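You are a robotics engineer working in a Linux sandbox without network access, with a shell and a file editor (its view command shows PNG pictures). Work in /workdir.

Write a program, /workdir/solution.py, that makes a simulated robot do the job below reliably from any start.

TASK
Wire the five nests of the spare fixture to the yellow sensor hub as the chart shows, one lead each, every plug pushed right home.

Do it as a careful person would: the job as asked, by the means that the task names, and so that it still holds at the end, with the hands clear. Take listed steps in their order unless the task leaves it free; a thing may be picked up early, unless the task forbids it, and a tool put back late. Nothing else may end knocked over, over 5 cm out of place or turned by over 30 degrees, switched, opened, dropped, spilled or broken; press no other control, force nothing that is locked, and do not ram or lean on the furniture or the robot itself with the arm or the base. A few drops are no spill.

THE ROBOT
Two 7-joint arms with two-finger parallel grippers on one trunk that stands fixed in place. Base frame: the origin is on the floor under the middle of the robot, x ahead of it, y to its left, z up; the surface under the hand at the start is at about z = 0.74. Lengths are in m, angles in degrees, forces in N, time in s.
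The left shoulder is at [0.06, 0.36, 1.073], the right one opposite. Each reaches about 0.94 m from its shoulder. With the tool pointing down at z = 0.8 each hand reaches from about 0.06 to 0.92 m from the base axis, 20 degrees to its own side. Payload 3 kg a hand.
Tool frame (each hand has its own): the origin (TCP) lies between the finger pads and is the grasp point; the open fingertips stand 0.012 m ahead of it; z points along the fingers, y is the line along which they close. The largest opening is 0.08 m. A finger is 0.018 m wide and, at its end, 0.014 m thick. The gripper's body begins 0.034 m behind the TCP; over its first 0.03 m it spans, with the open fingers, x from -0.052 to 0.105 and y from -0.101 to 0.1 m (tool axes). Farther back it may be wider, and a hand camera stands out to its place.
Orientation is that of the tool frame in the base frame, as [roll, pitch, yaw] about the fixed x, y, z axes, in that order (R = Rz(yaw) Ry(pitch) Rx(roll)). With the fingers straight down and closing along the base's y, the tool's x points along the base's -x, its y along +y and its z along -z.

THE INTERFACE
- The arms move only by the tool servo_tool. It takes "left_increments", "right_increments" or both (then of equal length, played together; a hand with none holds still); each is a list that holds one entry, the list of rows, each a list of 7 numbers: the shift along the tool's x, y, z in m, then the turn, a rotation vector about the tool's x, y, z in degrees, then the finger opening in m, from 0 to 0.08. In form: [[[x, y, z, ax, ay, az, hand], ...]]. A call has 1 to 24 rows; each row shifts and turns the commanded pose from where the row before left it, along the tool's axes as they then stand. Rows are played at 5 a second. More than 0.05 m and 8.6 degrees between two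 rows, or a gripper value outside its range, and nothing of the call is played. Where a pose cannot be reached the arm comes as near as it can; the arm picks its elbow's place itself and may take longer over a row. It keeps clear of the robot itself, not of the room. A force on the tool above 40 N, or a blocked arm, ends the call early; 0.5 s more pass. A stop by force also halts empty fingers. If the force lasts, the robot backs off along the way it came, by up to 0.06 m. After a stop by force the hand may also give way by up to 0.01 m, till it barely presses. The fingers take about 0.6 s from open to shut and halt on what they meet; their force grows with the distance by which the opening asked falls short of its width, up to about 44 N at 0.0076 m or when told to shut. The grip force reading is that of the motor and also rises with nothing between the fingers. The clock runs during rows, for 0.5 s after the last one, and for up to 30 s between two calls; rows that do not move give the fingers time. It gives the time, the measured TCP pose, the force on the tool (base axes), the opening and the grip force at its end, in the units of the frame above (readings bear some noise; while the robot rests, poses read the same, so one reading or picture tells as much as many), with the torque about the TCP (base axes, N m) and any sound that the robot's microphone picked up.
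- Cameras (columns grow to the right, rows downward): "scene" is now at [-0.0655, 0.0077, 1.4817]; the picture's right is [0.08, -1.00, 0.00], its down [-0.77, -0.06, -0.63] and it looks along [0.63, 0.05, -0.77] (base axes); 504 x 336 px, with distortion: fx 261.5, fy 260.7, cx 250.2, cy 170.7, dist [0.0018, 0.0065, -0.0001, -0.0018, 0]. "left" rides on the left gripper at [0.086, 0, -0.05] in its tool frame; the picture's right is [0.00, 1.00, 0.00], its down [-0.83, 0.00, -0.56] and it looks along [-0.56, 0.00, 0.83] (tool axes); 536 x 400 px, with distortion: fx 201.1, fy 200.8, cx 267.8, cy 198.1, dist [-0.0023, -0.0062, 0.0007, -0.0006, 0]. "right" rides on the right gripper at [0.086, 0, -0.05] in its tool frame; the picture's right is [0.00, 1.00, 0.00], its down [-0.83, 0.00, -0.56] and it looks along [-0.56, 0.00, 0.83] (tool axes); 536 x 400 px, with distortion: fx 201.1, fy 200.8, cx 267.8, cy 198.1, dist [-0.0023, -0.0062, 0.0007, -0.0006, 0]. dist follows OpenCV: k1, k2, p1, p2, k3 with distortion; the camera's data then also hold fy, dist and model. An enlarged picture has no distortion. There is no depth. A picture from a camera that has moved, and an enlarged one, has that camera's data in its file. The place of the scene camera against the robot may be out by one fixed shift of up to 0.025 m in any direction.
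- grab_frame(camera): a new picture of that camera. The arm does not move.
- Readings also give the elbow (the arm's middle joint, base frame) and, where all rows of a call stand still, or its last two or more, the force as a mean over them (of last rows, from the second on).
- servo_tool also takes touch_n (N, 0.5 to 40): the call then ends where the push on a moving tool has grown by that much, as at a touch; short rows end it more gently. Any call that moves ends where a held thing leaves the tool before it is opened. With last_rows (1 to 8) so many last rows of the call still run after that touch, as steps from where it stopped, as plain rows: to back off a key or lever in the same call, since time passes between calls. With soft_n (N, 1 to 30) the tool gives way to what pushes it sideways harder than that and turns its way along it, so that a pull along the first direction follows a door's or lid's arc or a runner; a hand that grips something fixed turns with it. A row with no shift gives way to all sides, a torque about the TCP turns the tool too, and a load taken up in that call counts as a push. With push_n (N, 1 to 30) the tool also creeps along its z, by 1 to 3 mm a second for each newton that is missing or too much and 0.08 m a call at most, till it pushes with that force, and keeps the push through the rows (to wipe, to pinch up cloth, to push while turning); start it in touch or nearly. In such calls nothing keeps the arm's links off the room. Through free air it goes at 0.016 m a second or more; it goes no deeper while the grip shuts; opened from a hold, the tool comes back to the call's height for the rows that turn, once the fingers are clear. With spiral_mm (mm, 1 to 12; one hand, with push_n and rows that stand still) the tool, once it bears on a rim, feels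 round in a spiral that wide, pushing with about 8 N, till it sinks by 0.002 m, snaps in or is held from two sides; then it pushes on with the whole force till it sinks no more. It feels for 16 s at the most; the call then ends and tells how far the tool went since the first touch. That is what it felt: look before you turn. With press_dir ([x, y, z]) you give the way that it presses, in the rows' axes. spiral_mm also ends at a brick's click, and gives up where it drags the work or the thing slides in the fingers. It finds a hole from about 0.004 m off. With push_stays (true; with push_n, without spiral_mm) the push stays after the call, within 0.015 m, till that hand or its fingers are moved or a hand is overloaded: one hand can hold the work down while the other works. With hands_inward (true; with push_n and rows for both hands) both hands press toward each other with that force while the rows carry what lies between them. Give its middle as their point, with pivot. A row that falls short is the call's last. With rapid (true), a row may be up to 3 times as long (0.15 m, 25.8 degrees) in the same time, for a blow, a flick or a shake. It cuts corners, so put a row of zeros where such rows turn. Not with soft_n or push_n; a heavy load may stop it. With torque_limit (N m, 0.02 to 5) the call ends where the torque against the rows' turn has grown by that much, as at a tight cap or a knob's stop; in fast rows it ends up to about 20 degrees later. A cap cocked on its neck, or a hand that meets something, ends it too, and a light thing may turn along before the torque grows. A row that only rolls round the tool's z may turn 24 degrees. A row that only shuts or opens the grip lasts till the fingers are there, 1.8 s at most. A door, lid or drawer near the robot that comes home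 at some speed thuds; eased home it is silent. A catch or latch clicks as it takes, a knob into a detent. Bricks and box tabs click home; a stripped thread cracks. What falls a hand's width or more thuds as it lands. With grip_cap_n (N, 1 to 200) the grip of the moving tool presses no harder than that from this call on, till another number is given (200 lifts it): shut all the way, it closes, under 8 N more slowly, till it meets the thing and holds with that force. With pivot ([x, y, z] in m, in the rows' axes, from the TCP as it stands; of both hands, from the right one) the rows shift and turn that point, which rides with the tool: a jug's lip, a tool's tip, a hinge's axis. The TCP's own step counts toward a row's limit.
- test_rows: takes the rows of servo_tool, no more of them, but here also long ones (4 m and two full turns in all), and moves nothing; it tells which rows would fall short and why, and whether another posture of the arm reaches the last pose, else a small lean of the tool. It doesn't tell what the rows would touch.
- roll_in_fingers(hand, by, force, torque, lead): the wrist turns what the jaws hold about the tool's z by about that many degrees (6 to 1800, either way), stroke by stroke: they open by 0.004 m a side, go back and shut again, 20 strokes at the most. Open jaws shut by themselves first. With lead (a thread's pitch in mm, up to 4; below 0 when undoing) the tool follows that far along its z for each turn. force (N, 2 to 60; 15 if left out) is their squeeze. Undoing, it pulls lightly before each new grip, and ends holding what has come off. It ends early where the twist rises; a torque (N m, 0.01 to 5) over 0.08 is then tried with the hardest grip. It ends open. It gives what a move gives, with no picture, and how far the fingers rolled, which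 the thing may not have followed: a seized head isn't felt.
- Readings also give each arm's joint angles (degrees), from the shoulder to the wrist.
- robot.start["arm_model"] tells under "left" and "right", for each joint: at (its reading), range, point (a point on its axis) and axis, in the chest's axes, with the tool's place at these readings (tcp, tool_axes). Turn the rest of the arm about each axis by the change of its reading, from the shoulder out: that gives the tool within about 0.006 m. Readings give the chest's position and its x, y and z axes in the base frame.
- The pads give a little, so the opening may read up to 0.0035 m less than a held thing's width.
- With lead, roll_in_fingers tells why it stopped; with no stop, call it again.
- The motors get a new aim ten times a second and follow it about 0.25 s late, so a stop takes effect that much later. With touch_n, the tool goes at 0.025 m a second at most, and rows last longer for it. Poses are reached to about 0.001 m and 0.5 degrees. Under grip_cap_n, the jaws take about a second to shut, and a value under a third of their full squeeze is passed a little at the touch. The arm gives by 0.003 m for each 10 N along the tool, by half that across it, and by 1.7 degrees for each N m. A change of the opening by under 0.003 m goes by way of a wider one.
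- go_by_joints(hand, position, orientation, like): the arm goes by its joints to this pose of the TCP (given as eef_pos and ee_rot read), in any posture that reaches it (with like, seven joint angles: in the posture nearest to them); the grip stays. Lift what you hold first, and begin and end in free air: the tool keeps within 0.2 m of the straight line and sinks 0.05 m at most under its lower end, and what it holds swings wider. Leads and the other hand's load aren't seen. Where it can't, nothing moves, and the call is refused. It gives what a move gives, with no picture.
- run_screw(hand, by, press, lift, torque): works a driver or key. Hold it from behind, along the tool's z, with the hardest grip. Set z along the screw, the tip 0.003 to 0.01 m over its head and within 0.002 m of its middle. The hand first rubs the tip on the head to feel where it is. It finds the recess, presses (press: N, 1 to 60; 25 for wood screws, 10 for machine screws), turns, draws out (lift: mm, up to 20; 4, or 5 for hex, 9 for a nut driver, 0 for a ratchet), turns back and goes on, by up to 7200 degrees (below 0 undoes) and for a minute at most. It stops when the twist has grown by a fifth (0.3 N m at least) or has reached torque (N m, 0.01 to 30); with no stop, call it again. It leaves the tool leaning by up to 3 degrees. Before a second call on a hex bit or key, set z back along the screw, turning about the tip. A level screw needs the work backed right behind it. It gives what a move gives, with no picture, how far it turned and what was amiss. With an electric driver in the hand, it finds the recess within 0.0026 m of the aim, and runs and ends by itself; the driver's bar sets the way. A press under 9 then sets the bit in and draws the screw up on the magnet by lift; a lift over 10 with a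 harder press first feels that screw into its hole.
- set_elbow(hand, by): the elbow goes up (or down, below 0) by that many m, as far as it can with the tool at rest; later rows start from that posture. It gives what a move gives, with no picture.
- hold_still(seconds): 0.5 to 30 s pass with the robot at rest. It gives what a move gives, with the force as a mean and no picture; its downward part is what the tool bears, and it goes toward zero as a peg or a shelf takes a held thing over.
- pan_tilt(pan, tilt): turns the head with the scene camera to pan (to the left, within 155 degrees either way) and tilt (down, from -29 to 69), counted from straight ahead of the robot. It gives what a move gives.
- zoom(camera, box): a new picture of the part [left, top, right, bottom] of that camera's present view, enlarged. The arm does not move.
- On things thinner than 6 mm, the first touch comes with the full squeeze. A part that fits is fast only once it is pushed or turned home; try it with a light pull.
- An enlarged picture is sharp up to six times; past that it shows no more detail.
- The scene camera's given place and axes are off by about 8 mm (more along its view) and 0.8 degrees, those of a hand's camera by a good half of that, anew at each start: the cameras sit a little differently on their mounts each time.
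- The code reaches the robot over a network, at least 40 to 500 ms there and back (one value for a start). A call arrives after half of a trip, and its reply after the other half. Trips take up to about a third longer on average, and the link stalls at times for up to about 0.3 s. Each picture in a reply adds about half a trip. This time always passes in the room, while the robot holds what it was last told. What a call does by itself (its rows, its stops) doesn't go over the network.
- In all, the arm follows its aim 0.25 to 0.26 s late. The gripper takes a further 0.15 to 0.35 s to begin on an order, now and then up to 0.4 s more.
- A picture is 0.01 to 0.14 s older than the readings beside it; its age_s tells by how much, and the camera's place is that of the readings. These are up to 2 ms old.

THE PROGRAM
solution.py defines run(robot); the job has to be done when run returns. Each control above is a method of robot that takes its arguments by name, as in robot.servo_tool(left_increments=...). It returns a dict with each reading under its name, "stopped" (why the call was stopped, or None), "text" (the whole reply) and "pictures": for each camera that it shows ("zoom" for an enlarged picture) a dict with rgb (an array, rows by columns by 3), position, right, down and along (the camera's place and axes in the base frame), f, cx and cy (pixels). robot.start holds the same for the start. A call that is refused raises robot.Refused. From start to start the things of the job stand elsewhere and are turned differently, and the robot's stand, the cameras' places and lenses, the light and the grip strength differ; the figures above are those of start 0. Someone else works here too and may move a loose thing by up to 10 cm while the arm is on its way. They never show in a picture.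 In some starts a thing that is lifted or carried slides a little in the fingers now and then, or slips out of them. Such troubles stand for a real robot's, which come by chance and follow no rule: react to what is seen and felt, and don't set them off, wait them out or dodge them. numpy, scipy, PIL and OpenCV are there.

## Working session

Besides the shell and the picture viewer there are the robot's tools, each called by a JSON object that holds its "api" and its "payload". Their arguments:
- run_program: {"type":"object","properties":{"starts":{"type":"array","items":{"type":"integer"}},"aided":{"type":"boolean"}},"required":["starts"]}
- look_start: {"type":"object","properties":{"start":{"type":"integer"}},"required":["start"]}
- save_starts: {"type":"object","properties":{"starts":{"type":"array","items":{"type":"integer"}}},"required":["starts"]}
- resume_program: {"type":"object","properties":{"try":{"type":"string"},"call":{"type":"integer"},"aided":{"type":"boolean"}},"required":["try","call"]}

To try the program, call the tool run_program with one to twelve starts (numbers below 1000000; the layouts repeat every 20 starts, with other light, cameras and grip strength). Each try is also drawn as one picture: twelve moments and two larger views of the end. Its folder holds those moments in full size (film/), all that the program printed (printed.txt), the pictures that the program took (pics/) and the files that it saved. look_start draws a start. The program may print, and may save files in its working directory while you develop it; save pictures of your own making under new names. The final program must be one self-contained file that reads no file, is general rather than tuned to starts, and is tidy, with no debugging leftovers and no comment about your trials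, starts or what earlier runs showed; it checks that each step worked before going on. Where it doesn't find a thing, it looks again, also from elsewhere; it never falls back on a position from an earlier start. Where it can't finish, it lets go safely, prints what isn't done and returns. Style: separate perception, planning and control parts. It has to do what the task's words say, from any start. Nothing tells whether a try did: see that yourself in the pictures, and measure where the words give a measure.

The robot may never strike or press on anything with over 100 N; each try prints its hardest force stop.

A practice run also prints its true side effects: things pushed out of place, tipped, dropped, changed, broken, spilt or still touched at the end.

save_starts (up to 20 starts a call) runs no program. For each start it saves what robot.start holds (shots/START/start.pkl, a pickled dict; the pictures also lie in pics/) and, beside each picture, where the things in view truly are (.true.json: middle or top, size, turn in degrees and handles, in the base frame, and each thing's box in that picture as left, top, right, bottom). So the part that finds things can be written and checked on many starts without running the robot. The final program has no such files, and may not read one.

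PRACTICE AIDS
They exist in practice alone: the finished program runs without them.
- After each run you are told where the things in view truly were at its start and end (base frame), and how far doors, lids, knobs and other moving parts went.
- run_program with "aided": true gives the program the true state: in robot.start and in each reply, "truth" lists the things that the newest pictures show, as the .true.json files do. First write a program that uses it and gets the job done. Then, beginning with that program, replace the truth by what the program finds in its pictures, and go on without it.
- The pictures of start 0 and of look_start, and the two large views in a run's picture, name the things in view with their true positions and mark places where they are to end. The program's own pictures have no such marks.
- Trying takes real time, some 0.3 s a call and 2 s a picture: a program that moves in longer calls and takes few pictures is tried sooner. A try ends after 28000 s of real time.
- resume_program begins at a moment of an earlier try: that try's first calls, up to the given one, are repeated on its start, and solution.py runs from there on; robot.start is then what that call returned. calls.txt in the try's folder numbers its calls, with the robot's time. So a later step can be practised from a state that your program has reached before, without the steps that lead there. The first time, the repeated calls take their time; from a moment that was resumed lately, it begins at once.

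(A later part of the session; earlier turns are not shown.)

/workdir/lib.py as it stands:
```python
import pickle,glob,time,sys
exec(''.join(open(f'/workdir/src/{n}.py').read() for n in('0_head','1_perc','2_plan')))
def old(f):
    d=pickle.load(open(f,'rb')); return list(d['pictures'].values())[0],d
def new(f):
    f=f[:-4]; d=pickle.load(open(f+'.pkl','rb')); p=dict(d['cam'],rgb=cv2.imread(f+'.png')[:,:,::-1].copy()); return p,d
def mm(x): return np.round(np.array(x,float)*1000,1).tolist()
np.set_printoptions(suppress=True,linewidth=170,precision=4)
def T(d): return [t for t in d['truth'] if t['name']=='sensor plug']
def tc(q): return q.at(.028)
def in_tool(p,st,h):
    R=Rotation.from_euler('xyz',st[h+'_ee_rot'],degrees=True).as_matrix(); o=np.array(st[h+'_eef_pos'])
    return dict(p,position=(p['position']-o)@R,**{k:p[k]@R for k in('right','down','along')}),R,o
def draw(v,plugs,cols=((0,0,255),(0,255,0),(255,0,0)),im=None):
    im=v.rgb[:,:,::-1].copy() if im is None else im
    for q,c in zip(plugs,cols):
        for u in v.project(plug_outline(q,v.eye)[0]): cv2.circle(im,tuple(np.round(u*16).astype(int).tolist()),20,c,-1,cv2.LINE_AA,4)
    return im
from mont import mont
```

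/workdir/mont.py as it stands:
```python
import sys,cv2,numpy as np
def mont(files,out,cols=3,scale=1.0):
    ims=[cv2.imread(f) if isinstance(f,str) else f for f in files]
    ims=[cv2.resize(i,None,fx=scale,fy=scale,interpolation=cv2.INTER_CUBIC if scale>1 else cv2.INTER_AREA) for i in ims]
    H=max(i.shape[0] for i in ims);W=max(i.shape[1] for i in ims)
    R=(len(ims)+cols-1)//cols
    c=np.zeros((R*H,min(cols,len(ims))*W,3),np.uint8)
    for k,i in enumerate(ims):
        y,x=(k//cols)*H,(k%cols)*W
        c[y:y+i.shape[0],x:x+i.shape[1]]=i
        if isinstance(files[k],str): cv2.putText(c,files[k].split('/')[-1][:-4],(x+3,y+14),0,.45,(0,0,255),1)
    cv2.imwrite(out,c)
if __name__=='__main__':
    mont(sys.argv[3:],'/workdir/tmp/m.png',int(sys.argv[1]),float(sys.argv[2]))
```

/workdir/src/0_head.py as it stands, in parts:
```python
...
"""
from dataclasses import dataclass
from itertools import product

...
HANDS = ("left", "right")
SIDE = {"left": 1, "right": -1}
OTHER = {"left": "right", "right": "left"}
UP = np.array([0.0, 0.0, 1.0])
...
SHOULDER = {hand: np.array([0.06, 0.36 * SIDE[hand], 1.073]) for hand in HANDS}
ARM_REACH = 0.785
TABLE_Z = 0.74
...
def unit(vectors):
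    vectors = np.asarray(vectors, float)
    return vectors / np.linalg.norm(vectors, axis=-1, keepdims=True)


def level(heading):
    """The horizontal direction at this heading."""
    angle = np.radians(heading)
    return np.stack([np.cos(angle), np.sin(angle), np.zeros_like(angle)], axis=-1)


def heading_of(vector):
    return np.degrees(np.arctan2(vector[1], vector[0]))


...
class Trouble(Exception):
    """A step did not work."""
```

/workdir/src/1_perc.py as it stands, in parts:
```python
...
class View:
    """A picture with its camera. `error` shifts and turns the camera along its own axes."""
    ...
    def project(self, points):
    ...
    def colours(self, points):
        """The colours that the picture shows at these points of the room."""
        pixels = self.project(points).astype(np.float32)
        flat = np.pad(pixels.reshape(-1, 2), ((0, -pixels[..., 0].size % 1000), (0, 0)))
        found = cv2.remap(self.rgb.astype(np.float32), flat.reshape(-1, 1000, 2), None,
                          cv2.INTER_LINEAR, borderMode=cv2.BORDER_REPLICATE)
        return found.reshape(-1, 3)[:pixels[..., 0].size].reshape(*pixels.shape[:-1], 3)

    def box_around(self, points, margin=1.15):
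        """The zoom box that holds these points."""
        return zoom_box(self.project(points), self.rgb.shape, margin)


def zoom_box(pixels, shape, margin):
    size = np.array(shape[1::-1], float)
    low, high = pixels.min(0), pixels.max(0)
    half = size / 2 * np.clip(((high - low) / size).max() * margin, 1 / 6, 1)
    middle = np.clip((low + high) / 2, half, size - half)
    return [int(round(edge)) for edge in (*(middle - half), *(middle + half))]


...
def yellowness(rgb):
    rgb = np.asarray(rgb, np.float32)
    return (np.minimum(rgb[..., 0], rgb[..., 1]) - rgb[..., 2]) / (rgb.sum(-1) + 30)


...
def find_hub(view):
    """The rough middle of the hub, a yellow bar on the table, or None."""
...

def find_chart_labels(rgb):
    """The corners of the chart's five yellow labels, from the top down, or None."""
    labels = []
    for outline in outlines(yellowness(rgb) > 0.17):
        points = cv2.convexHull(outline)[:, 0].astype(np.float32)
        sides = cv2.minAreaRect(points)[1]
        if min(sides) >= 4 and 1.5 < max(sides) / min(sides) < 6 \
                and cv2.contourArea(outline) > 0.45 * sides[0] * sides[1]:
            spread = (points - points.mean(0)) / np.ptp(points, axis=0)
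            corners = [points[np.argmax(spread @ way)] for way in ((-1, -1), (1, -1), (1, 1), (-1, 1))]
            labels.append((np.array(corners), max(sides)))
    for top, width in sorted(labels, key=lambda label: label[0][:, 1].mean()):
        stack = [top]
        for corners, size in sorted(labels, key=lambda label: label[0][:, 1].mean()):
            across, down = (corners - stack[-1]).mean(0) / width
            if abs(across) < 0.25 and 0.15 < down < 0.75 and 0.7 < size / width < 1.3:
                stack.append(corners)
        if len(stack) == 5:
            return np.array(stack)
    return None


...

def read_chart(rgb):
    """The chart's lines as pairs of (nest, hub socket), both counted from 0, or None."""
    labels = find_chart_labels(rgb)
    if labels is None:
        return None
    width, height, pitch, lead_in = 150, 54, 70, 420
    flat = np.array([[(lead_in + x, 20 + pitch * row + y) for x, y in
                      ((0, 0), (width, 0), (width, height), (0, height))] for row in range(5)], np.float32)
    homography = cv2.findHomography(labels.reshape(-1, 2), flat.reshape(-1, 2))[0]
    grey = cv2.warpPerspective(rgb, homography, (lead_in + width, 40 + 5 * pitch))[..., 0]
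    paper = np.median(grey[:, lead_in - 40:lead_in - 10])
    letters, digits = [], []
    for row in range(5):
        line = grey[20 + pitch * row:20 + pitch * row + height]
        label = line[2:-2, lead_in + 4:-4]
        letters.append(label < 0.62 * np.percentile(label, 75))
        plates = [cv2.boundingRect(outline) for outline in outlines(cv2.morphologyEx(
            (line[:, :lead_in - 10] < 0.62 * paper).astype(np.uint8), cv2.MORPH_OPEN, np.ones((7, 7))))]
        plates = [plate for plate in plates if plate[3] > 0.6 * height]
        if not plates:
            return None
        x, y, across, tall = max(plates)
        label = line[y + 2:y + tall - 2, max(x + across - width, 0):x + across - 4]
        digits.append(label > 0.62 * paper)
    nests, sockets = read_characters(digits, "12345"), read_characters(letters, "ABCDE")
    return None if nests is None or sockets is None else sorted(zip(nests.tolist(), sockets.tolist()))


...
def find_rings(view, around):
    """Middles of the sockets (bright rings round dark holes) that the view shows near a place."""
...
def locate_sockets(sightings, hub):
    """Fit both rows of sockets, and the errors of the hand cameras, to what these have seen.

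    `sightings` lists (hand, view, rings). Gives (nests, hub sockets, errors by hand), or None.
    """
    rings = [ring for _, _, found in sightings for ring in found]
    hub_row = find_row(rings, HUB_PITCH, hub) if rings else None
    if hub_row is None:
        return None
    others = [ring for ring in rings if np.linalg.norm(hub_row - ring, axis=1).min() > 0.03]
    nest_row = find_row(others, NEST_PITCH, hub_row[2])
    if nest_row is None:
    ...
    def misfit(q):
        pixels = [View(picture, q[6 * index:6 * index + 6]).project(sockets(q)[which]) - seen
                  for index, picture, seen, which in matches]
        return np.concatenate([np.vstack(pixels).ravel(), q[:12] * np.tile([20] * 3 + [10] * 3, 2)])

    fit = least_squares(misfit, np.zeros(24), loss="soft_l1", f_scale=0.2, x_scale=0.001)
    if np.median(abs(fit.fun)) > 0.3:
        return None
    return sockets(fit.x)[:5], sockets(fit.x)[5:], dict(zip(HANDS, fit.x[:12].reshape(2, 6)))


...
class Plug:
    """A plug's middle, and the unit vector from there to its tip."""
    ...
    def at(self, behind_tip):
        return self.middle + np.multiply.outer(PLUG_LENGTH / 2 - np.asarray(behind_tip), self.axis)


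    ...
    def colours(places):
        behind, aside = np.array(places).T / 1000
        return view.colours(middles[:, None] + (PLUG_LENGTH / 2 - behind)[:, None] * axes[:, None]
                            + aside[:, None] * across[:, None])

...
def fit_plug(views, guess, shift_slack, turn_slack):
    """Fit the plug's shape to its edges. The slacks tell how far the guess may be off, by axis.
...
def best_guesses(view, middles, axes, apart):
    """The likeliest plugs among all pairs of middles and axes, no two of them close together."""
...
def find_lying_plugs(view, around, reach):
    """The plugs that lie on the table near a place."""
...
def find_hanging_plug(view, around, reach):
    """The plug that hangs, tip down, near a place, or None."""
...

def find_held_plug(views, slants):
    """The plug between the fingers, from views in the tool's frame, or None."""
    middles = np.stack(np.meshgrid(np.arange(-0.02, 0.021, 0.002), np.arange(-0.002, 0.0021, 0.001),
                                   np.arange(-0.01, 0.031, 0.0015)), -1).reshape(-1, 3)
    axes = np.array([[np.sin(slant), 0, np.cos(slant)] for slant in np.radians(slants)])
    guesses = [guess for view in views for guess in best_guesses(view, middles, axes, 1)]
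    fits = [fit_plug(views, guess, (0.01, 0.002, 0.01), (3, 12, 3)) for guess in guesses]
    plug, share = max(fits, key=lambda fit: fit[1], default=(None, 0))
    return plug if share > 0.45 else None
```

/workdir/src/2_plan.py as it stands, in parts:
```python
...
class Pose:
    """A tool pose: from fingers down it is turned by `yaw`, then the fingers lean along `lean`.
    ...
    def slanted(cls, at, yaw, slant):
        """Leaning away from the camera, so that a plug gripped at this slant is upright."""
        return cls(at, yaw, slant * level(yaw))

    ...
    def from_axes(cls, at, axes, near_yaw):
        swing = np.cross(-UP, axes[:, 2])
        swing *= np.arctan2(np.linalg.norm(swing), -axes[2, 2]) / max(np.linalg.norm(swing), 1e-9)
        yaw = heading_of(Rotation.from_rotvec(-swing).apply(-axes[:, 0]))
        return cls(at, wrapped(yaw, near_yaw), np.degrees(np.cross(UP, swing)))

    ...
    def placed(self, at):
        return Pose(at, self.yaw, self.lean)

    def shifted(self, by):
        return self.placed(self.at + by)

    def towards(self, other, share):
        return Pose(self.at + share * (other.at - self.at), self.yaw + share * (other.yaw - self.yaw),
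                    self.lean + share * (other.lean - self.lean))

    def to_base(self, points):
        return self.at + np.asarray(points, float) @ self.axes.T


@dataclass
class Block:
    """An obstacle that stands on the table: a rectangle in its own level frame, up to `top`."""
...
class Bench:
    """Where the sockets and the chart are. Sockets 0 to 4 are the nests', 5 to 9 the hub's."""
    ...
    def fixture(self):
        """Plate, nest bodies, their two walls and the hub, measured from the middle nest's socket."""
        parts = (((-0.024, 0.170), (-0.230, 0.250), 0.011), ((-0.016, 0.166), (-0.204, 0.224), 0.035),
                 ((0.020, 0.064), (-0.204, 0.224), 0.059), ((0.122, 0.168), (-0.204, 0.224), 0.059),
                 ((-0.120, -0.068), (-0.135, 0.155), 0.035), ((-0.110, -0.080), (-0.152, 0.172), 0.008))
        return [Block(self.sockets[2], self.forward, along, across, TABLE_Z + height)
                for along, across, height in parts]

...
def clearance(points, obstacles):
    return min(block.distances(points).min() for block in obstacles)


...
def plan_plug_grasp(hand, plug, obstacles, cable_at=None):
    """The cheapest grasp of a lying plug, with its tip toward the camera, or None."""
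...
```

```bash
cd /workdir && python3 - <<'EOF'
p='/workdir/src/1_perc.py'; s=open(p).read()

s=s.replace('''    def box_around(self, points, margin=1.15):
        """The zoom box that holds these points."""
        return zoom_box(self.project(points), self.rgb.shape, margin)

''','''    def on_table(self, pixels):
        """The points of the table that an enlarged picture shows at these pixels."""
        flat = (pixels - [self.picture["cx"], self.picture["cy"]]) / self.picture["f"]
        rays = flat @ self.axes[:2] + self.axes[2]
        return self.eye + rays * (TABLE_Z - self.eye[2]) / rays[:, 2:]

    def cable_at(self, points):
        return yellowness(self.colours(points)) > 0.12

''')
s=s.replace('''def read_chart(rgb):
    """The chart's lines as pairs of (nest, hub socket), both counted from 0, or None."""
    labels = find_chart_labels(rgb)
    if labels is None:
        return None
    width, height, pitch, lead_in = 150, 54, 70, 420
    flat = np.array([[(lead_in + x, 20 + pitch * row + y) for x, y in
                      ((0, 0), (width, 0), (width, height), (0, height))] for row in range(5)], np.float32)
    homography = cv2.findHomography(labels.reshape(-1, 2), flat.reshape(-1, 2))[0]
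    grey = cv2.warpPerspective(rgb, homography, (lead_in + width, 40 + 5 * pitch))[..., 0]
''','''def chart_homography(rgb):
    """The map from the picture to the chart's sheet seen flat, or None."""
    upside_down = False
    labels = find_chart_labels(rgb)
    if labels is None:
        return None
    width, height, pitch, lead_in = CHART_LABEL
    flat = np.array([[(lead_in + x, 20 + pitch * row + y) for x, y in
                      ((0, 0), (width, 0), (width, height), (0, height))] for row in range(5)], np.float32)
    return cv2.findHomography(labels.reshape(-1, 2), flat.reshape(-1, 2))[0]


def chart_corners(homography):
    """The sheet's corners in the picture: bottom left, bottom right, top right, top left."""
    return cv2.perspectiveTransform(np.float32([CHART_SHEET]), np.linalg.inv(homography))[0]


def read_chart(rgb, homography):
    """The chart's lines as pairs of (nest, hub socket), both counted from 0, or None."""
    width, height, pitch, lead_in = CHART_LABEL
    grey = cv2.warpPerspective(rgb, homography, (lead_in + width, 40 + 5 * pitch))[..., 0]
''').replace("    upside_down = False\n","")
s=s.replace('''def find_chart_labels(rgb):''','''# The chart seen flat: a yellow label's width, height, pitch and left edge; the sheet's corners.
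CHART_LABEL = (150, 54, 70, 420)
CHART_SHEET = ((102, 418), (607, 418), (607, -66), (102, -66))


def find_chart_labels(rgb):''')
i=s.index('def find_held_plug')
s=s[:i]+'''def find_held_plug(views):
    """The plug between the fingers, from views in the tool's frame, or None."""
    middles = np.stack(np.meshgrid(np.arange(-0.014, 0.021, 0.002), np.arange(-0.001, 0.0011, 0.001),
                                   np.arange(-0.004, 0.027, 0.0015)), -1).reshape(-1, 3)
    axes = [np.array([np.sin(slant), 0, np.cos(slant)]) for slant in np.radians((16, 24, 32, 40))]
    guesses = [guess for axis in axes for guess in best_guesses(views[-1], middles, [axis], 1)]
    guesses += [Plug(np.array([0.002, 0, depth]), axes[1]) for depth in (0.008, 0.012)]
    fits = [fit_plug(views, guess, (0.01, 0.002, 0.01), (3, 12, 3)) for guess in guesses]
    plug, share = max(fits, key=lambda fit: fit[1])
    return plug if share > 0.45 else None


class Cameras:
    """Takes pictures, aimed at places of the room, and keeps the cameras' fitted errors."""

    def __init__(self, robot, arms):
        self.robot, self.arms = robot, arms
        self.errors = {camera: np.zeros(6) for camera in (*HANDS, "scene")}
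        self.scene = robot.start["pictures"]["scene"]
        self.mounts = {}
        for hand in HANDS:
            picture, pose = robot.start["pictures"][hand], arms.pose[hand]
            self.mounts[hand] = {way: np.array(picture[way]) @ pose.axes for way in ("right", "down", "along")}
            self.mounts[hand]["position"] = pose.to_tool(picture["position"])

    def frame(self, camera):
        return View(self.robot.grab_frame(camera=camera)["pictures"][camera], self.errors[camera])

    def turn_head(self, pan, tilt):
        self.robot.pan_tilt(pan=pan, tilt=tilt)
        self.scene = self.frame("scene").picture

    def whole(self, camera):
        """The camera's last known whole view: that of a hand in the tool's frame."""
        picture = self.scene if camera == "scene" else {**self.robot.start["pictures"][camera], **self.mounts[camera]}
        return View(picture, self.errors[camera])

    def zoom(self, camera, points, margin=1.1):
        """An enlarged picture that holds these points of the room."""
        whole = self.whole(camera)
        pixels = whole.project(points if camera == "scene" else self.arms.pose[camera].to_tool(points))
        picture = self.robot.zoom(camera=camera, box=zoom_box(pixels, whole.rgb.shape, margin))["pictures"]["zoom"]
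        return View(picture, self.errors[camera])

    def around(self, camera, middle, reach):
        """An enlarged picture of a box in the room, given by its middle and half its sides."""
        return self.zoom(camera, middle + np.array(list(product((-1, 1), repeat=3))) * reach, 1)

    def in_fingers(self, hand):
        """An enlarged picture of what the fingers hold, with its camera in the tool's frame."""
        span = self.arms.pose[hand].to_base([[-0.02, 0, -0.026], [0.022, 0, 0.046]])
        return View({**self.zoom(hand, span).picture, **self.mounts[hand]}, self.errors[hand])
'''
open(p,'w').write(s)

p='/workdir/src/2_plan.py'; s=open(p).read()
s=s.replace('''        return self.at + np.asarray(points, float) @ self.axes.T
''','''        return self.at + np.asarray(points, float) @ self.axes.T

    def to_tool(self, points):
        return (np.asarray(points, float) - self.at) @ self.axes
''')
s+='''

def park_pose(hand):
    return Pose([0.45, 0.5 * SIDE[hand], 1.1], -90 * SIDE[hand])


def survey_poses(hand, hub, spare):
    """Poses from which a hand's camera sees both rows of sockets; `spare` raises and shifts them."""
    side, poses = SIDE[hand], []
    for yaw, slant, sight in ((-60 * side, -15, (0, 0.03 * side, 0)), (0, -24, (0, 0, 0)), (0, 5, (0.085, 0, 0)),
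                              (50 * side, -34, (0, 0.03 * side, 0))):
        pose = Pose.slanted(hub + [0.06, 0.04 * spare * side, 0.02 * spare] + sight, yaw, slant)
        poses.append(pose.placed(pose.to_base(np.array([0.563, 0, -0.826]) * 0.235 - [0.086, 0, -0.05])))
    return poses


def plan_station(bench, hand):
    """Where a lead is handed over: on this hand's side, as far out as the other one reaches."""
    x = min(bench.hub[0] + 0.05, 0.58)
    across = np.sqrt(ARM_REACH ** 2 - (x - SHOULDER[hand][0]) ** 2) - abs(SHOULDER[hand][1])
    return np.array([x, SIDE[hand] * across, 1.01])


def hold_pose(hand, station):
    """The pose, with the camera on top, from which a lead's far plug hangs at the station."""
    ahead = level(-50 * SIDE[hand])
    return Pose(station + 0.04 * ahead + 0.43 * UP, -230 * SIDE[hand], 70 * ahead)


def catch_pose(hand, place, back=0.0, up=0.0, aside=0.0):
    """The pose in which the fingers close on a plug that hangs at `place`, or one short of it."""
    yaw = -80 * SIDE[hand]
    offset = -(back + 0.0016) * level(yaw) + (up + 0.0115) * UP + aside * SIDE[hand] * level(yaw + 90)
    return Pose.slanted(place + offset, yaw, 32)


def halfway_pose(hand, station):
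    """Between holding and catching, and to the hand's own side, so that the two pass each other."""
    middle = catch_pose(hand, station).towards(hold_pose(hand, station), 0.5)
    return middle.placed(station + [0, 0.13 * SIDE[hand], 0.2])


def slant_of(grip):
    return np.degrees(np.arctan2(grip.axis[0], grip.axis[2]))


def grip_is_good(grip):
    """Whether a plug that lies like this in the tool's frame can be pushed into a socket."""
    if grip is None:
        return False
    across_pads = grip.middle[0] - (grip.middle[2] - 0.003) * grip.axis[0] / grip.axis[2]
    return 16 < slant_of(grip) < 35 and 0.005 < grip.middle[2] < 0.018 and abs(across_pads) < 0.008


def socket_yaw(hand, socket):
    """The hand stays outside the two rows: behind a nest's socket, in front of the hub's."""
    return -180 * SIDE[hand] if socket < 5 else 0


def plugging_pose(hand, grip, bench, socket):
    """The pose in which the held plug stands upright with its tip in the socket's mouth."""
    pose = Pose.slanted(bench.sockets[socket], socket_yaw(hand, socket), min(slant_of(grip), 30))
    return pose.placed(pose.to_base(-grip.at(0)))


def share_sockets(bench, ends):
    """Which hand takes which of two sockets, so that the arms do not cross."""
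    return dict(zip(HANDS, sorted(ends, key=lambda socket: -bench.sockets[socket][1])))
'''
open(p,'w').write(s)
EOF
cat > src/3_ctl.py <<'EOF'


# ----------------------------------------------------------------------------------- control

class Arms:
    """Smooth moves of one or both tools, and their readings."""

    MAX_ROWS, ROW_TIME, ROW_TURN = 24, 0.2, 8.2
    PARK_JOINTS = np.array([-6, -25, -11, 139, -5, 65, -105])

    def __init__(self, robot):
        self.robot, self.reading = robot, robot.start
        self.opening = dict.fromkeys(HANDS, 0.08)
        self.pose = {hand: self.measured(hand, 0) for hand in HANDS}
        self.sounds = []

    def measured(self, hand, near_yaw):
        axes = Rotation.from_euler("xyz", self.reading[hand + "_ee_rot"], degrees=True).as_matrix()
        return Pose.from_axes(self.reading[hand + "_eef_pos"], axes, near_yaw)

    def gap(self, hand):
        return self.reading[hand + "_finger_gap"]

    def holds(self, hand):
        return self.opening[hand] == 0 and self.gap(hand) > 0.001

    def note(self, reading):
        self.reading = reading
        self.sounds += [line for line in reading["text"].splitlines() if line.startswith("heard")]
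        return not reading["stopped"]

    def count(self, sound):
        return sum(sound in line for line in self.sounds)

    def rest(self, seconds=0.5):
        """Wait, then take the measured poses as those that the next rows start from."""
        self.note(self.robot.hold_still(seconds=seconds))
        self.pose = {hand: self.measured(hand, self.pose[hand].yaw) for hand in HANDS}

    def play(self, rows, **options):
        increments = {hand + "_increments": [np.asarray(rows[hand], float).tolist()] for hand in rows}
        return self.note(self.robot.servo_tool(**increments, **options))

    def rows(self, hand, start, goal, shares):
        path = [start.towards(goal, share) for share in shares]
        return np.array([[*a.to_tool(b.at), *Rotation.from_matrix(a.axes.T @ b.axes).as_rotvec(degrees=True),
                          self.opening[hand]] for a, b in zip(path, path[1:])])

    def attempt(self, goals, speed=0.24, opening=None, **options):
        """Take the hands to their goals, easing in and out. Tells whether they got there."""
        self.opening.update(opening or {})
        starts, needed = dict(self.pose), 2
        for hand, goal in goals.items():
            rows = self.rows(hand, starts[hand], goal, np.linspace(0, 1, 13))
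            needed = max(needed, 24 * np.linalg.norm(rows[:, :3], axis=1).max() / (speed * self.ROW_TIME),
                         24 * np.linalg.norm(rows[:, 3:6], axis=1).max() / self.ROW_TURN)
        calls = int(np.ceil(needed / self.MAX_ROWS))
        time = np.linspace(0, 1, int(np.ceil(needed / calls)) + 1)
        for call in range(calls):
            shares = (call + time - np.sin(2 * np.pi * time) / (2 * np.pi)) / calls
            done = self.play({hand: self.rows(hand, starts[hand], goal, shares) for hand, goal in goals.items()},
                             **options)
            for hand, goal in goals.items():
                self.pose[hand] = starts[hand].towards(goal, shares[-1] if done else shares.mean())
            if not done:
                self.why = self.reading["stopped"]
                self.rest()
                return False
        return True

    def move(self, goals, *args, **options):
        if not self.attempt(goals, *args, **options):
            raise Trouble(f"a move ended early: {self.why}")

    def grip(self, hand, opening):
        self.opening[hand] = opening
        self.play({hand: [[0, 0, 0, 0, 0, 0, opening]] * 3})

    def press(self, hand, newtons, **options):
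        """Push straight down, with the tool otherwise standing still."""
        down = (-UP @ self.pose[hand].axes).tolist()
        self.play({hand: [[0, 0, 0, 0, 0, 0, self.opening[hand]]] * 8}, push_n=newtons, press_dir=down, **options)
        self.rest()

    def rise(self, hand, height, **options):
        pose = self.pose[hand]
        return pose.at[2] > height - 0.005 or self.attempt({hand: pose.placed([*pose.at[:2], height])}, **options)

    def park(self, *hands):
        """Take empty hands up and out to their own sides, and unwind the arms there."""
        for hand in hands:
            self.rise(hand, 1.03)
        self.attempt({hand: park_pose(hand) for hand in hands}, opening=dict.fromkeys(hands, 0.08))
        for hand in hands:
            if abs(self.reading[hand + "_joint angles"] - self.PARK_JOINTS)[2:].max() > 60:
                goal = park_pose(hand)
                turn = Rotation.from_matrix(goal.axes).as_euler("xyz", degrees=True)
                with suppress(self.robot.Refused):
                    self.note(self.robot.go_by_joints(hand=hand, position=goal.at.tolist(), orientation=turn.tolist(),
                                                      like=self.PARK_JOINTS.tolist()))
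                    self.pose[hand] = goal
                    self.rest()
EOF
cat > src/4_job.py <<'EOF'


# ----------------------------------------------------------------------------------- the job

def survey(arms, cameras):
    """Find the sockets and read the chart. Gives the bench and the pairs of sockets to join."""
    arms.park(*HANDS)
    hub = find_hub(cameras.frame("scene"))
    for pan, tilt in ((0, 50), (15, 55), (-15, 45)):
        if hub is None:
            cameras.turn_head(pan, tilt)
            hub = find_hub(cameras.frame("scene"))
    if hub is None:
        raise Trouble("the hub is not to be seen")
    sockets = measure_sockets(arms, cameras, hub)
    forward = unit(np.cross(sockets[0] - sockets[4], UP))
    cameras.errors["scene"][:3] = cameras.whole("scene").axes @ ((sockets[7] - 0.009 * forward - hub) * [1, 1, 0])
    lines, foot = study_chart(arms, cameras, sockets[2])
    return Bench(sockets, foot), [(nest, 5 + socket) for nest, socket in lines]


def measure_sockets(arms, cameras, hub):
    sightings = []
    for spare in (0, 1, 2):
        for hand in HANDS:
            for pose in survey_poses(hand, hub, spare):
                arms.attempt({hand: pose})
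                arms.rest(0.7)
                view = cameras.frame(hand)
                sightings.append((hand, view, find_rings(view, hub + [0.06, 0, 0])))
            arms.park(hand)
        found = locate_sockets(sightings, hub)
        if found:
            cameras.errors.update(found[1])
            return found[0]
    raise Trouble("the sockets are not to be seen")


def study_chart(arms, cameras, middle_nest):
    """The chart's lines, and the two ends of its lower edge."""
    for shift in (0, 0.12, -0.12):
        view = cameras.around("scene", middle_nest + [0.27, shift, 0.1], (0.05, 0.26, 0.13))
        flat = chart_homography(view.rgb)
        if flat is None:
            continue
        corners = chart_corners(flat) - [view.picture["cx"], view.picture["cy"]]
        view = cameras.zoom("scene", view.eye + corners / view.picture["f"] @ view.axes[:2] + view.axes[2], 1.05)
        flat = chart_homography(view.rgb)
        lines = None if flat is None else read_chart(view.rgb, flat)
        if lines:
            return lines, view.on_table(chart_corners(flat)[:2])
    raise Trouble("the chart cannot be read")


class Wiring:
    """Wires one pair of sockets after another, choosing each step from what the hands hold."""

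    def __init__(self, arms, cameras, bench):
        self.arms, self.cameras, self.bench = arms, cameras, bench
        self.filled = set()
        self.ready = set()
        self.missed = []
        self.station = None

    def holders(self):
        self.arms.rest()
        holders = [hand for hand in HANDS if self.arms.holds(hand)]
        self.ready &= set(holders)
        return holders

    def join(self, ends):
        troubles = 0
        while not self.filled.issuperset(ends):
            try:
                self.next_step(ends)
            except Trouble as trouble:
                print(f"{names(ends)}: {trouble}")
                troubles += 1
                if troubles > 12:
                    raise

    def next_step(self, ends):
        holders, seated = self.holders(), self.filled.intersection(ends)
        sockets = share_sockets(self.bench, ends)
        if seated:
            hand = next(hand for hand in HANDS if sockets[hand] not in seated)
            if hand in self.ready:
                self.plug_in(hand, sockets[hand])
            else:
                self.unplug(OTHER[hand], sockets[OTHER[hand]])
        elif not holders:
            self.pick()
        elif len(holders) == 1:
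            self.hold_up(holders[0])
            self.catch(OTHER[holders[0]])
        elif len(self.ready) < 2:
            self.hand_over(min(HANDS, key=lambda hand: hand in self.ready))
        else:
            hand = min(HANDS, key=sockets.get)
            self.carry(sockets, hand)
            self.plug_in(hand, sockets[hand])

    # Taking a lead from the table

    def lying_plugs(self):
        plugs = []
        for side in (1, -1):
            inner = self.bench.hub[1] + side * 0.2
            middle = np.array([self.bench.hub[0] + 0.14, (inner + side * 0.62) / 2, TABLE_Z])
            reach = (0.27, abs(middle[1] - inner))
            plugs += find_lying_plugs(self.cameras.around("scene", middle, (*reach, 0)), middle, reach)
        return [plug for plug in plugs if clearance(plug.middle, self.bench.fixture()) > -0.005]

    def pick(self):
        self.arms.park(*HANDS)
        obstacles, choices = self.bench.obstacles(self.filled), []
        for plug in self.lying_plugs():
            hand = "left" if plug.middle[1] > self.bench.hub[1] else "right"
            grasp = plan_plug_grasp(hand, plug, obstacles)
            if grasp:
                misses = sum(np.linalg.norm(plug.middle - place) < 0.025 for place in self.missed)
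                distance = abs(plug.middle[1] - self.bench.hub[1])
                choices.append((0.3 * grasp.cost + 2 * misses + 4 * distance, plug, grasp))
        if not choices:
            raise Trouble("no plug lies where it can be taken")
        _, plug, grasp = min(choices, key=lambda choice: choice[0])
        self.missed.append(plug.middle)
        self.take_plug(plug, grasp, obstacles)
        self.missed.pop()
        self.station = plan_station(self.bench, grasp.hand)

    def take_plug(self, plug, grasp, obstacles):
        arms, hand = self.arms, grasp.hand
        above = Pose(grasp.pose.at, grasp.pose.yaw)
        arms.move({hand: above.shifted(0.27 * UP)}, opening={hand: 0.08})
        arms.move({hand: above.shifted(0.1 * UP)})
        arms.rest()
        view = self.cameras.around(hand, plug.middle, (0.07, 0.07, 0))
        seen = find_lying_plugs(view, plug.middle, (0.06, 0.06))
        grasps = [plan_plug_grasp(hand, near, obstacles, view.cable_at) for near in seen]
        grasp = min(filter(None, grasps), key=lambda grasp: grasp.cost, default=None)
        if grasp is None or grasp.cost > 6:
            raise Trouble("from close by, the plug is gone or has no room round it")
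        self.close_on_table(grasp)
        if not 0.011 < arms.gap(hand) < 0.0165:
            gap = arms.gap(hand)
            arms.grip(hand, grasp.opening)
            raise Trouble(f"the fingers closed to {gap * 1000:.0f} mm, not on a plug")
        arms.move({hand: arms.pose[hand].shifted(0.03 * UP)}, 0.025, touch_n=8)

    def close_on_table(self, grasp):
        """Feel down to the table with the fingertips, then shut them."""
        arms, hand, pose = self.arms, grasp.hand, grasp.pose
        arms.move({hand: pose.shifted(0.06 * UP)}, opening={hand: grasp.opening})
        arms.move({hand: pose.shifted(0.022 * UP)}, 0.1)
        arms.rest()
        arms.attempt({hand: pose.shifted(0.004 * UP)}, 0.025, touch_n=3)
        if arms.pose[hand].at[2] < pose.at[2] + 0.005:
            arms.attempt({hand: pose.shifted(-0.004 * UP)}, 0.012, touch_n=3)
        arms.rest()
        if arms.pose[hand].at[2] > pose.at[2] + 0.0035:
            raise Trouble("the hand touched something above the table")
        arms.move({hand: arms.pose[hand].shifted(0.0006 * UP)})
        arms.grip(hand, 0)

    # Getting both plugs into the fingers at the right slant

    def hold_up(self, hand):
        """Let the lead hang from this hand at the station."""
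        arms, goal = self.arms, hold_pose(hand, self.station)
        if np.linalg.norm(arms.pose[hand].at - goal.at) < 0.02:
            return
        arms.park(OTHER[hand])
        arms.rise(hand, 1.05, speed=0.15)
        arms.move({hand: arms.pose[hand].towards(goal, 0.6).shifted([0, 0, 0])}, 0.15)
        arms.move({hand: goal}, 0.12)

    def steady_plug(self, hand, place):
        """Where the hanging plug is, once it has stopped swinging."""
        places = []
        for look in range(14):
            self.arms.rest((0.5, 0.85)[look % 2] if look < 6 else 2 + 0.35 * (look % 2))
            reach = 0.03 if places else 0.045
            plug = find_hanging_plug(self.cameras.around(hand, place, (0.015, 0.015, reach + 0.025)), place, reach)
            if plug:
                places.append(plug.middle)
                place = np.mean(places[-4:], axis=0)
                if len(places) > 2 and np.ptp(places[-3:], axis=0).max() < 0.005:
                    return np.mean(places[-3:], axis=0)
            elif look > len(places) + 2:
                break
        if len(places) < 4:
            raise Trouble("the hanging plug is not to be seen from close by")
        return place

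    def catch(self, hand):
        """Take the hanging plug at a slant, and measure how it lies in the fingers."""
        arms = self.arms
        for back, up, aside in ((0.12, 0.04, 0.024), (0.16, 0.02, -0.04), (0.16, 0.08, 0.07)):
            arms.move({hand: catch_pose(hand, self.station, back, up, aside)}, opening={hand: 0.08})
            arms.rest(2)
            plug = find_hanging_plug(self.cameras.frame(hand), self.station, 0.09)
            if plug:
                break
        else:
            raise Trouble("no plug hangs at the station")
        arms.move({hand: catch_pose(hand, plug.middle, 0.07, 0.015, 0.024)}, 0.15)
        place = self.steady_plug(hand, plug.middle)
        arms.move({hand: catch_pose(hand, place, aside=0.024)}, 0.08)
        arms.move({hand: catch_pose(hand, place)}, 0.03, opening={hand: 0.032})
        arms.grip(hand, 0)
        arms.rest()
        if not (0.012 < arms.gap(hand) < 0.016 and grip_is_good(find_held_plug([self.cameras.in_fingers(hand)]))):
            arms.grip(hand, 0.08)
            raise Trouble("the caught plug does not lie well in the fingers")
        self.ready.add(hand)

    def hand_over(self, hand):
        """Let go of this hand's plug, so that it hangs from the other hand."""
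        arms, holder = self.arms, OTHER[hand]
        arms.move({each: halfway_pose(each, self.station) for each in HANDS})
        arms.move({holder: hold_pose(holder, self.station), hand: catch_pose(hand, self.station, 0.02, 0.07)})
        if not arms.holds(holder):
            raise Trouble("the upper plug slipped out")
        arms.grip(hand, 0.03)
        arms.rest(1.5)
        arms.grip(hand, 0.08)

    # Plugging

    def carry(self, sockets, first):
        """Bring both plugs over their sockets; the second waits to its own side."""
        arms, places = self.arms, {hand: self.bench.sockets[sockets[hand]] for hand in HANDS}
        upright = {hand: Pose.slanted(places[hand], socket_yaw(hand, sockets[hand]), 15) for hand in HANDS}
        arms.move({hand: upright[hand].towards(arms.pose[hand], 0.5).placed(
            self.station + [0, 0.13 * SIDE[hand], 0.17]) for hand in HANDS})
        goals = {hand: upright[hand].placed([places[hand][0], places[first][1] + 0.24 * SIDE[hand] * (hand != first),
                                             1.1]) for hand in HANDS}
        arms.move(goals)
        arms.move({hand: goals[hand].shifted(-0.11 * UP) for hand in HANDS})

    def plug_in(self, hand, socket):
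        """Push the held plug home, try it by a light pull and let go of it."""
        arms = self.arms
        grip = Plug(np.array([0.002, 0, 0.011]), unit([0.47, 0, 0.88]))
        self.ready.discard(hand)
        for spiral in (4, 6, 8):
            views = []
            for height in (0.12, 0.035):
                arms.move({hand: plugging_pose(hand, grip, self.bench, socket).shifted(height * UP)}, 0.15)
                arms.rest()
                views.append(self.cameras.in_fingers(hand))
            grip = find_held_plug(views)
            if not (arms.holds(hand) and grip_is_good(grip)):
                arms.rise(hand, 1.0)
                raise Trouble("the plug has shifted in the fingers")
            if self.push_home(hand, plugging_pose(hand, grip, self.bench, socket), spiral):
                self.filled.add(socket)
                self.withdraw(hand)
                return
        arms.rise(hand, 1.0)
        raise Trouble("the plug does not go home")

    def push_home(self, hand, mouth, spiral):
        arms = self.arms
        arms.move({hand: mouth.shifted(0.015 * UP)}, 0.06)
        arms.rest()
        arms.attempt({hand: mouth.shifted(0.003 * UP)}, 0.025, touch_n=4)
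        arms.press(hand, 20, spiral_mm=spiral)
        if mouth.at[2] - arms.pose[hand].at[2] < 0.007:
            return False
        if arms.attempt({hand: arms.pose[hand].shifted(0.003 * UP)}, 0.003, touch_n=3.5):
            return False
        arms.press(hand, 18)
        return True

    def withdraw(self, hand):
        arms = self.arms
        arms.grip(hand, 0.028)
        pose = arms.pose[hand]
        arms.attempt({hand: pose.shifted(-0.03 * pose.axes[:, 2] - 0.015 * level(pose.yaw))}, 0.05, touch_n=6)
        arms.attempt({hand: arms.pose[hand].shifted(0.09 * UP - 0.02 * level(pose.yaw))}, 0.05, touch_n=6)
        arms.park(hand)

    def unplug(self, hand, socket):
        raise RuntimeError("unplug")


def names(ends):
    return f"nest {ends[0] + 1} to hub {'ABCDE'[ends[1] - 5]}"


def run(robot):
    arms = Arms(robot)
    cameras = Cameras(robot, arms)
    bench, pairs = survey(arms, cameras)
    wiring = Wiring(arms, cameras, bench)
    for ends in sorted(pairs, key=lambda ends: abs(ends[0] - 1.9)):
        wiring.join(ends)
    arms.park(*HANDS)
EOF
python3 - <<'EOF'
p='/workdir/src/0_head.py'; s=open(p).read()
s=s.replace("from dataclasses import dataclass\n","from contextlib import suppress\nfrom dataclasses import dataclass\n")
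open(p,'w').write(s)
p='/workdir/src/1_perc.py'; s=open(p).read()
s=s.replace("Gives (nests, hub sockets, errors by hand), or None.","Gives (the ten sockets, errors by hand), or None.")
s=s.replace("return sockets(fit.x)[:5], sockets(fit.x)[5:], dict(","return sockets(fit.x), dict(")
open(p,'w').write(s)
EOF
cat > src/dev.py <<'EOF'


# ---- development wrapper (not part of the solution)
import sys as _sys, pickle as _pickle, traceback as _tb, os as _os, builtins as _bi
def log(*a):
    with open('log.txt','a') as f: _bi.print(*a,file=f)
def print(*a): log('PRINT',*a); _bi.print(*a)
def mm(x): return np.round(np.array(x,float)*1000,1).tolist()
_SPY=None
class Spy:
    def __init__(s,r): s._r=r; s.start=r.start; s.Refused=r.Refused; s.n=0; s.truth=None; s.state=None; s.last=''; _os.makedirs('p',exist_ok=True)
    def __getattr__(s,name):
        def call(**kw):
            f=_sys._getframe(1); tags=[]
            while f and f.f_code.co_name not in('run',): 
                if f.f_code.co_name[0]!='<': tags.append(f.f_code.co_name)
                f=f.f_back
            tag='/'.join(t for t in tags[::-1] if t not in('play','move','attempt','join','next_step','frame','zoom','around','wire_all','main'))
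            try: r=getattr(s._r,name)(**kw)
            except Exception as e: log('REFUSED',name,tag,e); raise
            s.n+=1
            if name in('zoom','grab_frame'):
                p=list(r['pictures'].values())[0]; s.truth=r.get('truth')
                fn=f"p/{s.n:04d}_{tag.replace('/','-')[-40:]}_{kw.get('camera')}"; s.last=fn[2:6]
                cv2.imwrite(fn+'.png',p['rgb'][:,:,::-1])
                _pickle.dump(dict(cam={k:v for k,v in p.items() if k!='rgb'},truth=s.truth,state=s.state),open(fn+'.pkl','wb'))
                return r
            s.state={k:v for k,v in r.items() if k not in('pictures','text','truth')}
            hs=[h for h in HANDS if h+'_increments' in kw or kw.get('hand')==h]
            opt={k:v for k,v in kw.items() if 'increments' not in k and k not in('press_dir','position','orientation','like')}
            if 'time_s' in r and name!='hold_still':
                log(f"#{s.n} t{r['time_s']} {tag} {name if name!='servo_tool' else ''}{opt or ''}",*[f"{h[0].upper()}{len(kw.get(h+'_increments',[[]])[0])} {[int(round(v*1000)) for v in r[h+'_eef_pos']]} F{[round(v) for v in r[h+'_wrist_force']]} g{r[h+'_finger_gap']*1000:.1f} J{[int(v) for v in r[h+'_joint angles']]}".replace(', ',',') for h in hs])
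            for l in r['text'].split('\n'):
                if not l.startswith(('time_s','left_','right_','chest','head pan','left joints','right joints')): log('   TEXT',l.replace('the force on the tool changed by as much as was asked; the commanded pose now lies on the row\'s line, as far along as the tool got','touch'))
            return r
        return call
def true_plugs(): return [t for t in _SPY.truth or [] if t['name']=='sensor plug']
def _err(q):
    T=true_plugs()
    if not T: return ''
    t=min(T,key=lambda t:np.linalg.norm(t['centre']-q.at(.028))); return f"err{mm(q.at(.028)-t['centre'])}"
def _hook(name,after):
    f=globals()[name]
    def g(*a,**k):
        r=f(*a,**k); after(r,*a); return r
    globals()[name]=g
_hook('find_lying_plugs',lambda r,v,around,reach:log(' LYING',_SPY.last,len(r),'of',len([t for t in true_plugs() if (abs(np.array(t['centre'])-around)[:2]<reach).all() and t['centre'][2]<.76]),[f"{[int(x) for x in mm(q.middle[:2])]} h{heading_of(q.axis):.0f} {_err(q)}" for q in r]))
_hook('find_hanging_plug',lambda r,v,around,reach:log(' HANG',_SPY.last,r and f"{mm(r.middle)} {_err(r)}",'' if r else [(t['centre'],t['tilt']) for t in true_plugs() if np.linalg.norm(t['centre']-around)<.15]))
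def _held(r,views,*a):
    st=_SPY.state; out=''
    h=min(HANDS,key=lambda h:np.linalg.norm(np.array(st[h+'_eef_pos'])-_SPY.eye))
    R=Rotation.from_euler('xyz',st[h+'_ee_rot'],degrees=True).as_matrix(); o=np.array(st[h+'_eef_pos'])
    if true_plugs():
        t=min(true_plugs(),key=lambda t:np.linalg.norm(t['centre']-o)); out=f"true {mm((t['centre']-o)@R)} tilt {t['tilt']}"
    log(' HELD',_SPY.last,h,r and f"{mm(r.at(.028))} slant {slant_of(r):.1f} tilt {np.degrees(np.arccos(-(R@r.axis)[2])):.0f}",out)
_hook('find_held_plug',_held)
def _cal(r,*a):
    log(' CAL',r and (mm(r[0][[2,7]]),{h:(mm(e[:3]),np.degrees(e[3:]).round(2).tolist()) for h,e in r[1].items()}),[len(s[2]) for s in a[0]])
    if r: _pickle.dump(r,open('cal.pkl','wb'))
_hook('locate_sockets',_cal)
_hook('read_chart',lambda r,*a:log(' CHART',_SPY.last,r))
_hook('survey',lambda r,*a:(log(' BENCH',mm(r[0].chart_foot),mm(a[1].errors['scene'][:3])),_pickle.dump((r[0].sockets,r[0].chart_foot,a[1].errors),open('bench.pkl','wb'))))
_zoom=Cameras.zoom
def zoom(self,*a):
    v=_zoom(self,*a); _SPY.eye=v.eye; return v
Cameras.zoom=zoom
main=run
def run(robot):
    global _SPY
    _SPY=Spy(robot)
    try: main(_SPY)
    except Exception: log(_tb.format_exc()); _bi.print(_tb.format_exc()[-300:])
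    log('END',_SPY.state and _SPY.state['time_s'])
EOF
cat > build.sh <<'EOF'
#!/bin/bash
cd /workdir
if [ "$1" = final ]; then cat src/0_head.py src/1_perc.py src/2_plan.py src/3_ctl.py src/4_job.py > solution.py
else cat src/0_head.py src/1_perc.py src/2_plan.py src/3_ctl.py src/4_job.py $1 src/dev.py > solution.py; fi
python3 -c "exec(open('solution.py').read())"
EOF
chmod +x build.sh; ./build.sh; python3 - <<'EOF'
from lib import *
for h in HANDS:
    for p in survey_poses(h,np.array([.44,-.07,.765]),0): print(p.at,p.yaw,p.lean, Pose.from_axes(p.at,p.axes,p.yaw).lean,Pose.from_axes(p.at,p.axes,p.yaw).yaw,p.to_base([.086,0,-.05]))
p=hold_pose('left',np.array([.5,.3,1])); print(p.axes,Pose.from_axes(p.at,p.axes,-200))
EOF
```

```text
[ 0.4963 -0.0336  0.9162] -60 [-7.5    12.9904 -0.    ] [-7.5    12.9904  0.    ] -60.0 [0.4612 0.0272 0.9867]
[ 0.5163 -0.07    0.9155] 0 [-24.  -0.  -0.] [-24.   0.   0.] 0.0 [ 0.4581 -0.07    0.9961]
[ 0.5263 -0.07    0.9045] 0 [5. 0. 0.] [ 5.  0. -0.] 0.0 [ 0.4363 -0.07    0.9468]
[ 0.5271 -0.0077  0.9104] 50 [-21.8548 -26.0455  -0.    ] [-21.8548 -26.0455   0.    ] 50.0 [ 0.4993 -0.0409  0.9999]
[ 0.4963 -0.1064  0.9162] 60 [ -7.5    -12.9904  -0.    ] [ -7.5    -12.9904   0.    ] 60.0 [ 0.4612 -0.1672  0.9867]
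[ 0.5163 -0.07    0.9155] 0 [-24.  -0.  -0.] [-24.   0.   0.] 0.0 [ 0.4581 -0.07    0.9961]
[ 0.5263 -0.07    0.9045] 0 [5. 0. 0.] [ 5.  0. -0.] 0.0 [ 0.4363 -0.07    0.9468]
[ 0.5271 -0.1323  0.9104] -50 [-21.8548  26.0455  -0.    ] [-21.8548  26.0455   0.    ] -50.0 [ 0.4993 -0.0991  0.9999]
[[ 0.2198 -0.766   0.604 ]
 [-0.262  -0.6428 -0.7198]
 [ 0.9397  0.     -0.342 ]] Pose(at=array([0.5257, 0.2694, 1.43  ]), yaw=np.float64(-230.0), lean=array([ 44.9951, -53.6231,   0.    ]))
```

{"api": "run_program", "payload": {"starts": [0], "aided": true}}

```text
start 0: the program ran to its end; ended at 954 s after 534 calls; force stops 0; side effects: sw lead a is still touched; picture: runs/015_start0/film.png
truly, at the start (base frame, m): sensor lead middle [0.559, 0.531, 0.743]; sensor plug middle [0.706, 0.467, 0.747], turned -119.0 degrees; sensor plug middle [0.636, 0.464, 0.747], turned -119.0 degrees; sensor lead middle [0.446, 0.417, 0.743]; sensor plug middle [0.604, 0.398, 0.747], turned -102.0 degrees; sensor plug middle [0.538, 0.376, 0.747], turned -102.0 degrees; sensor lead middle [0.497, 0.335, 0.743]; sensor plug middle [0.656, 0.313, 0.747], turned -103.0 degrees; sensor plug middle [0.589, 0.292, 0.747], turned -103.0 degrees; sensor lead middle [0.613, -0.274, 0.743]; sensor plug middle [0.727, -0.17, 0.747], turned -52.0 degrees; sensor plug middle [0.702, -0.235, 0.747], turned -52.0 degrees; sensor lead middle [0.488, -0.316, 0.743]; sensor plug middle [0.626, -0.396, 0.747], turned -126.0 degrees; sensor plug middle [0.556, -0.391, 0.747], turned -126.0 degrees
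truly, at the end (base frame, m): sensor lead middle [0.472, -0.035, 0.817]; sensor plug middle [0.518, -0.083, 0.79], turned 123.0 degrees; sensor plug middle [0.434, 0.074, 0.79], turned 12.0 degrees; sensor lead middle [0.442, 0.018, 0.821]; sensor plug middle [0.433, -0.088, 0.79], turned -55.0 degrees; sensor plug middle [0.518, 0.011, 0.79], turned -157.0 degrees; sensor lead middle [0.467, 0.111, 0.964]; sensor plug middle [0.428, -0.033, 0.986], turned -33.0 degrees; sensor plug middle [0.518, 0.197, 0.79], turned 150.0 degrees; sensor lead middle [0.613, -0.274, 0.743]; sensor plug middle [0.727, -0.17, 0.747], turned -52.0 degrees; sensor plug middle [0.702, -0.235, 0.747], turned -52.0 degrees; sensor lead middle [0.42, 0.075, 0.822]; sensor plug middle [0.518, 0.103, 0.79], turned 10.0 degrees; sensor plug middle [0.434, 0.129, 0.791], turned -138.0 degrees
nest 4 to hub B: from close by, the plug is gone or has no room round it
nest 1 to hub D: the plug has shifted in the fingers
 join
    self.next_step(ends)
    ~~~~~~~~~~~~~~^^^^^^
  File "solution.py", line 917, in next_step
    self.unplug(OTHER[hand], sockets[OTHER[hand]])
    ~~~~~~~~~~~^^^^^^^^^^^^^^^^^^^^^^^^^^^^^^^^^^^
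  File "solution.py", line 1113, in unplug
    raise RuntimeError("unplug")
RuntimeError: unplug
```

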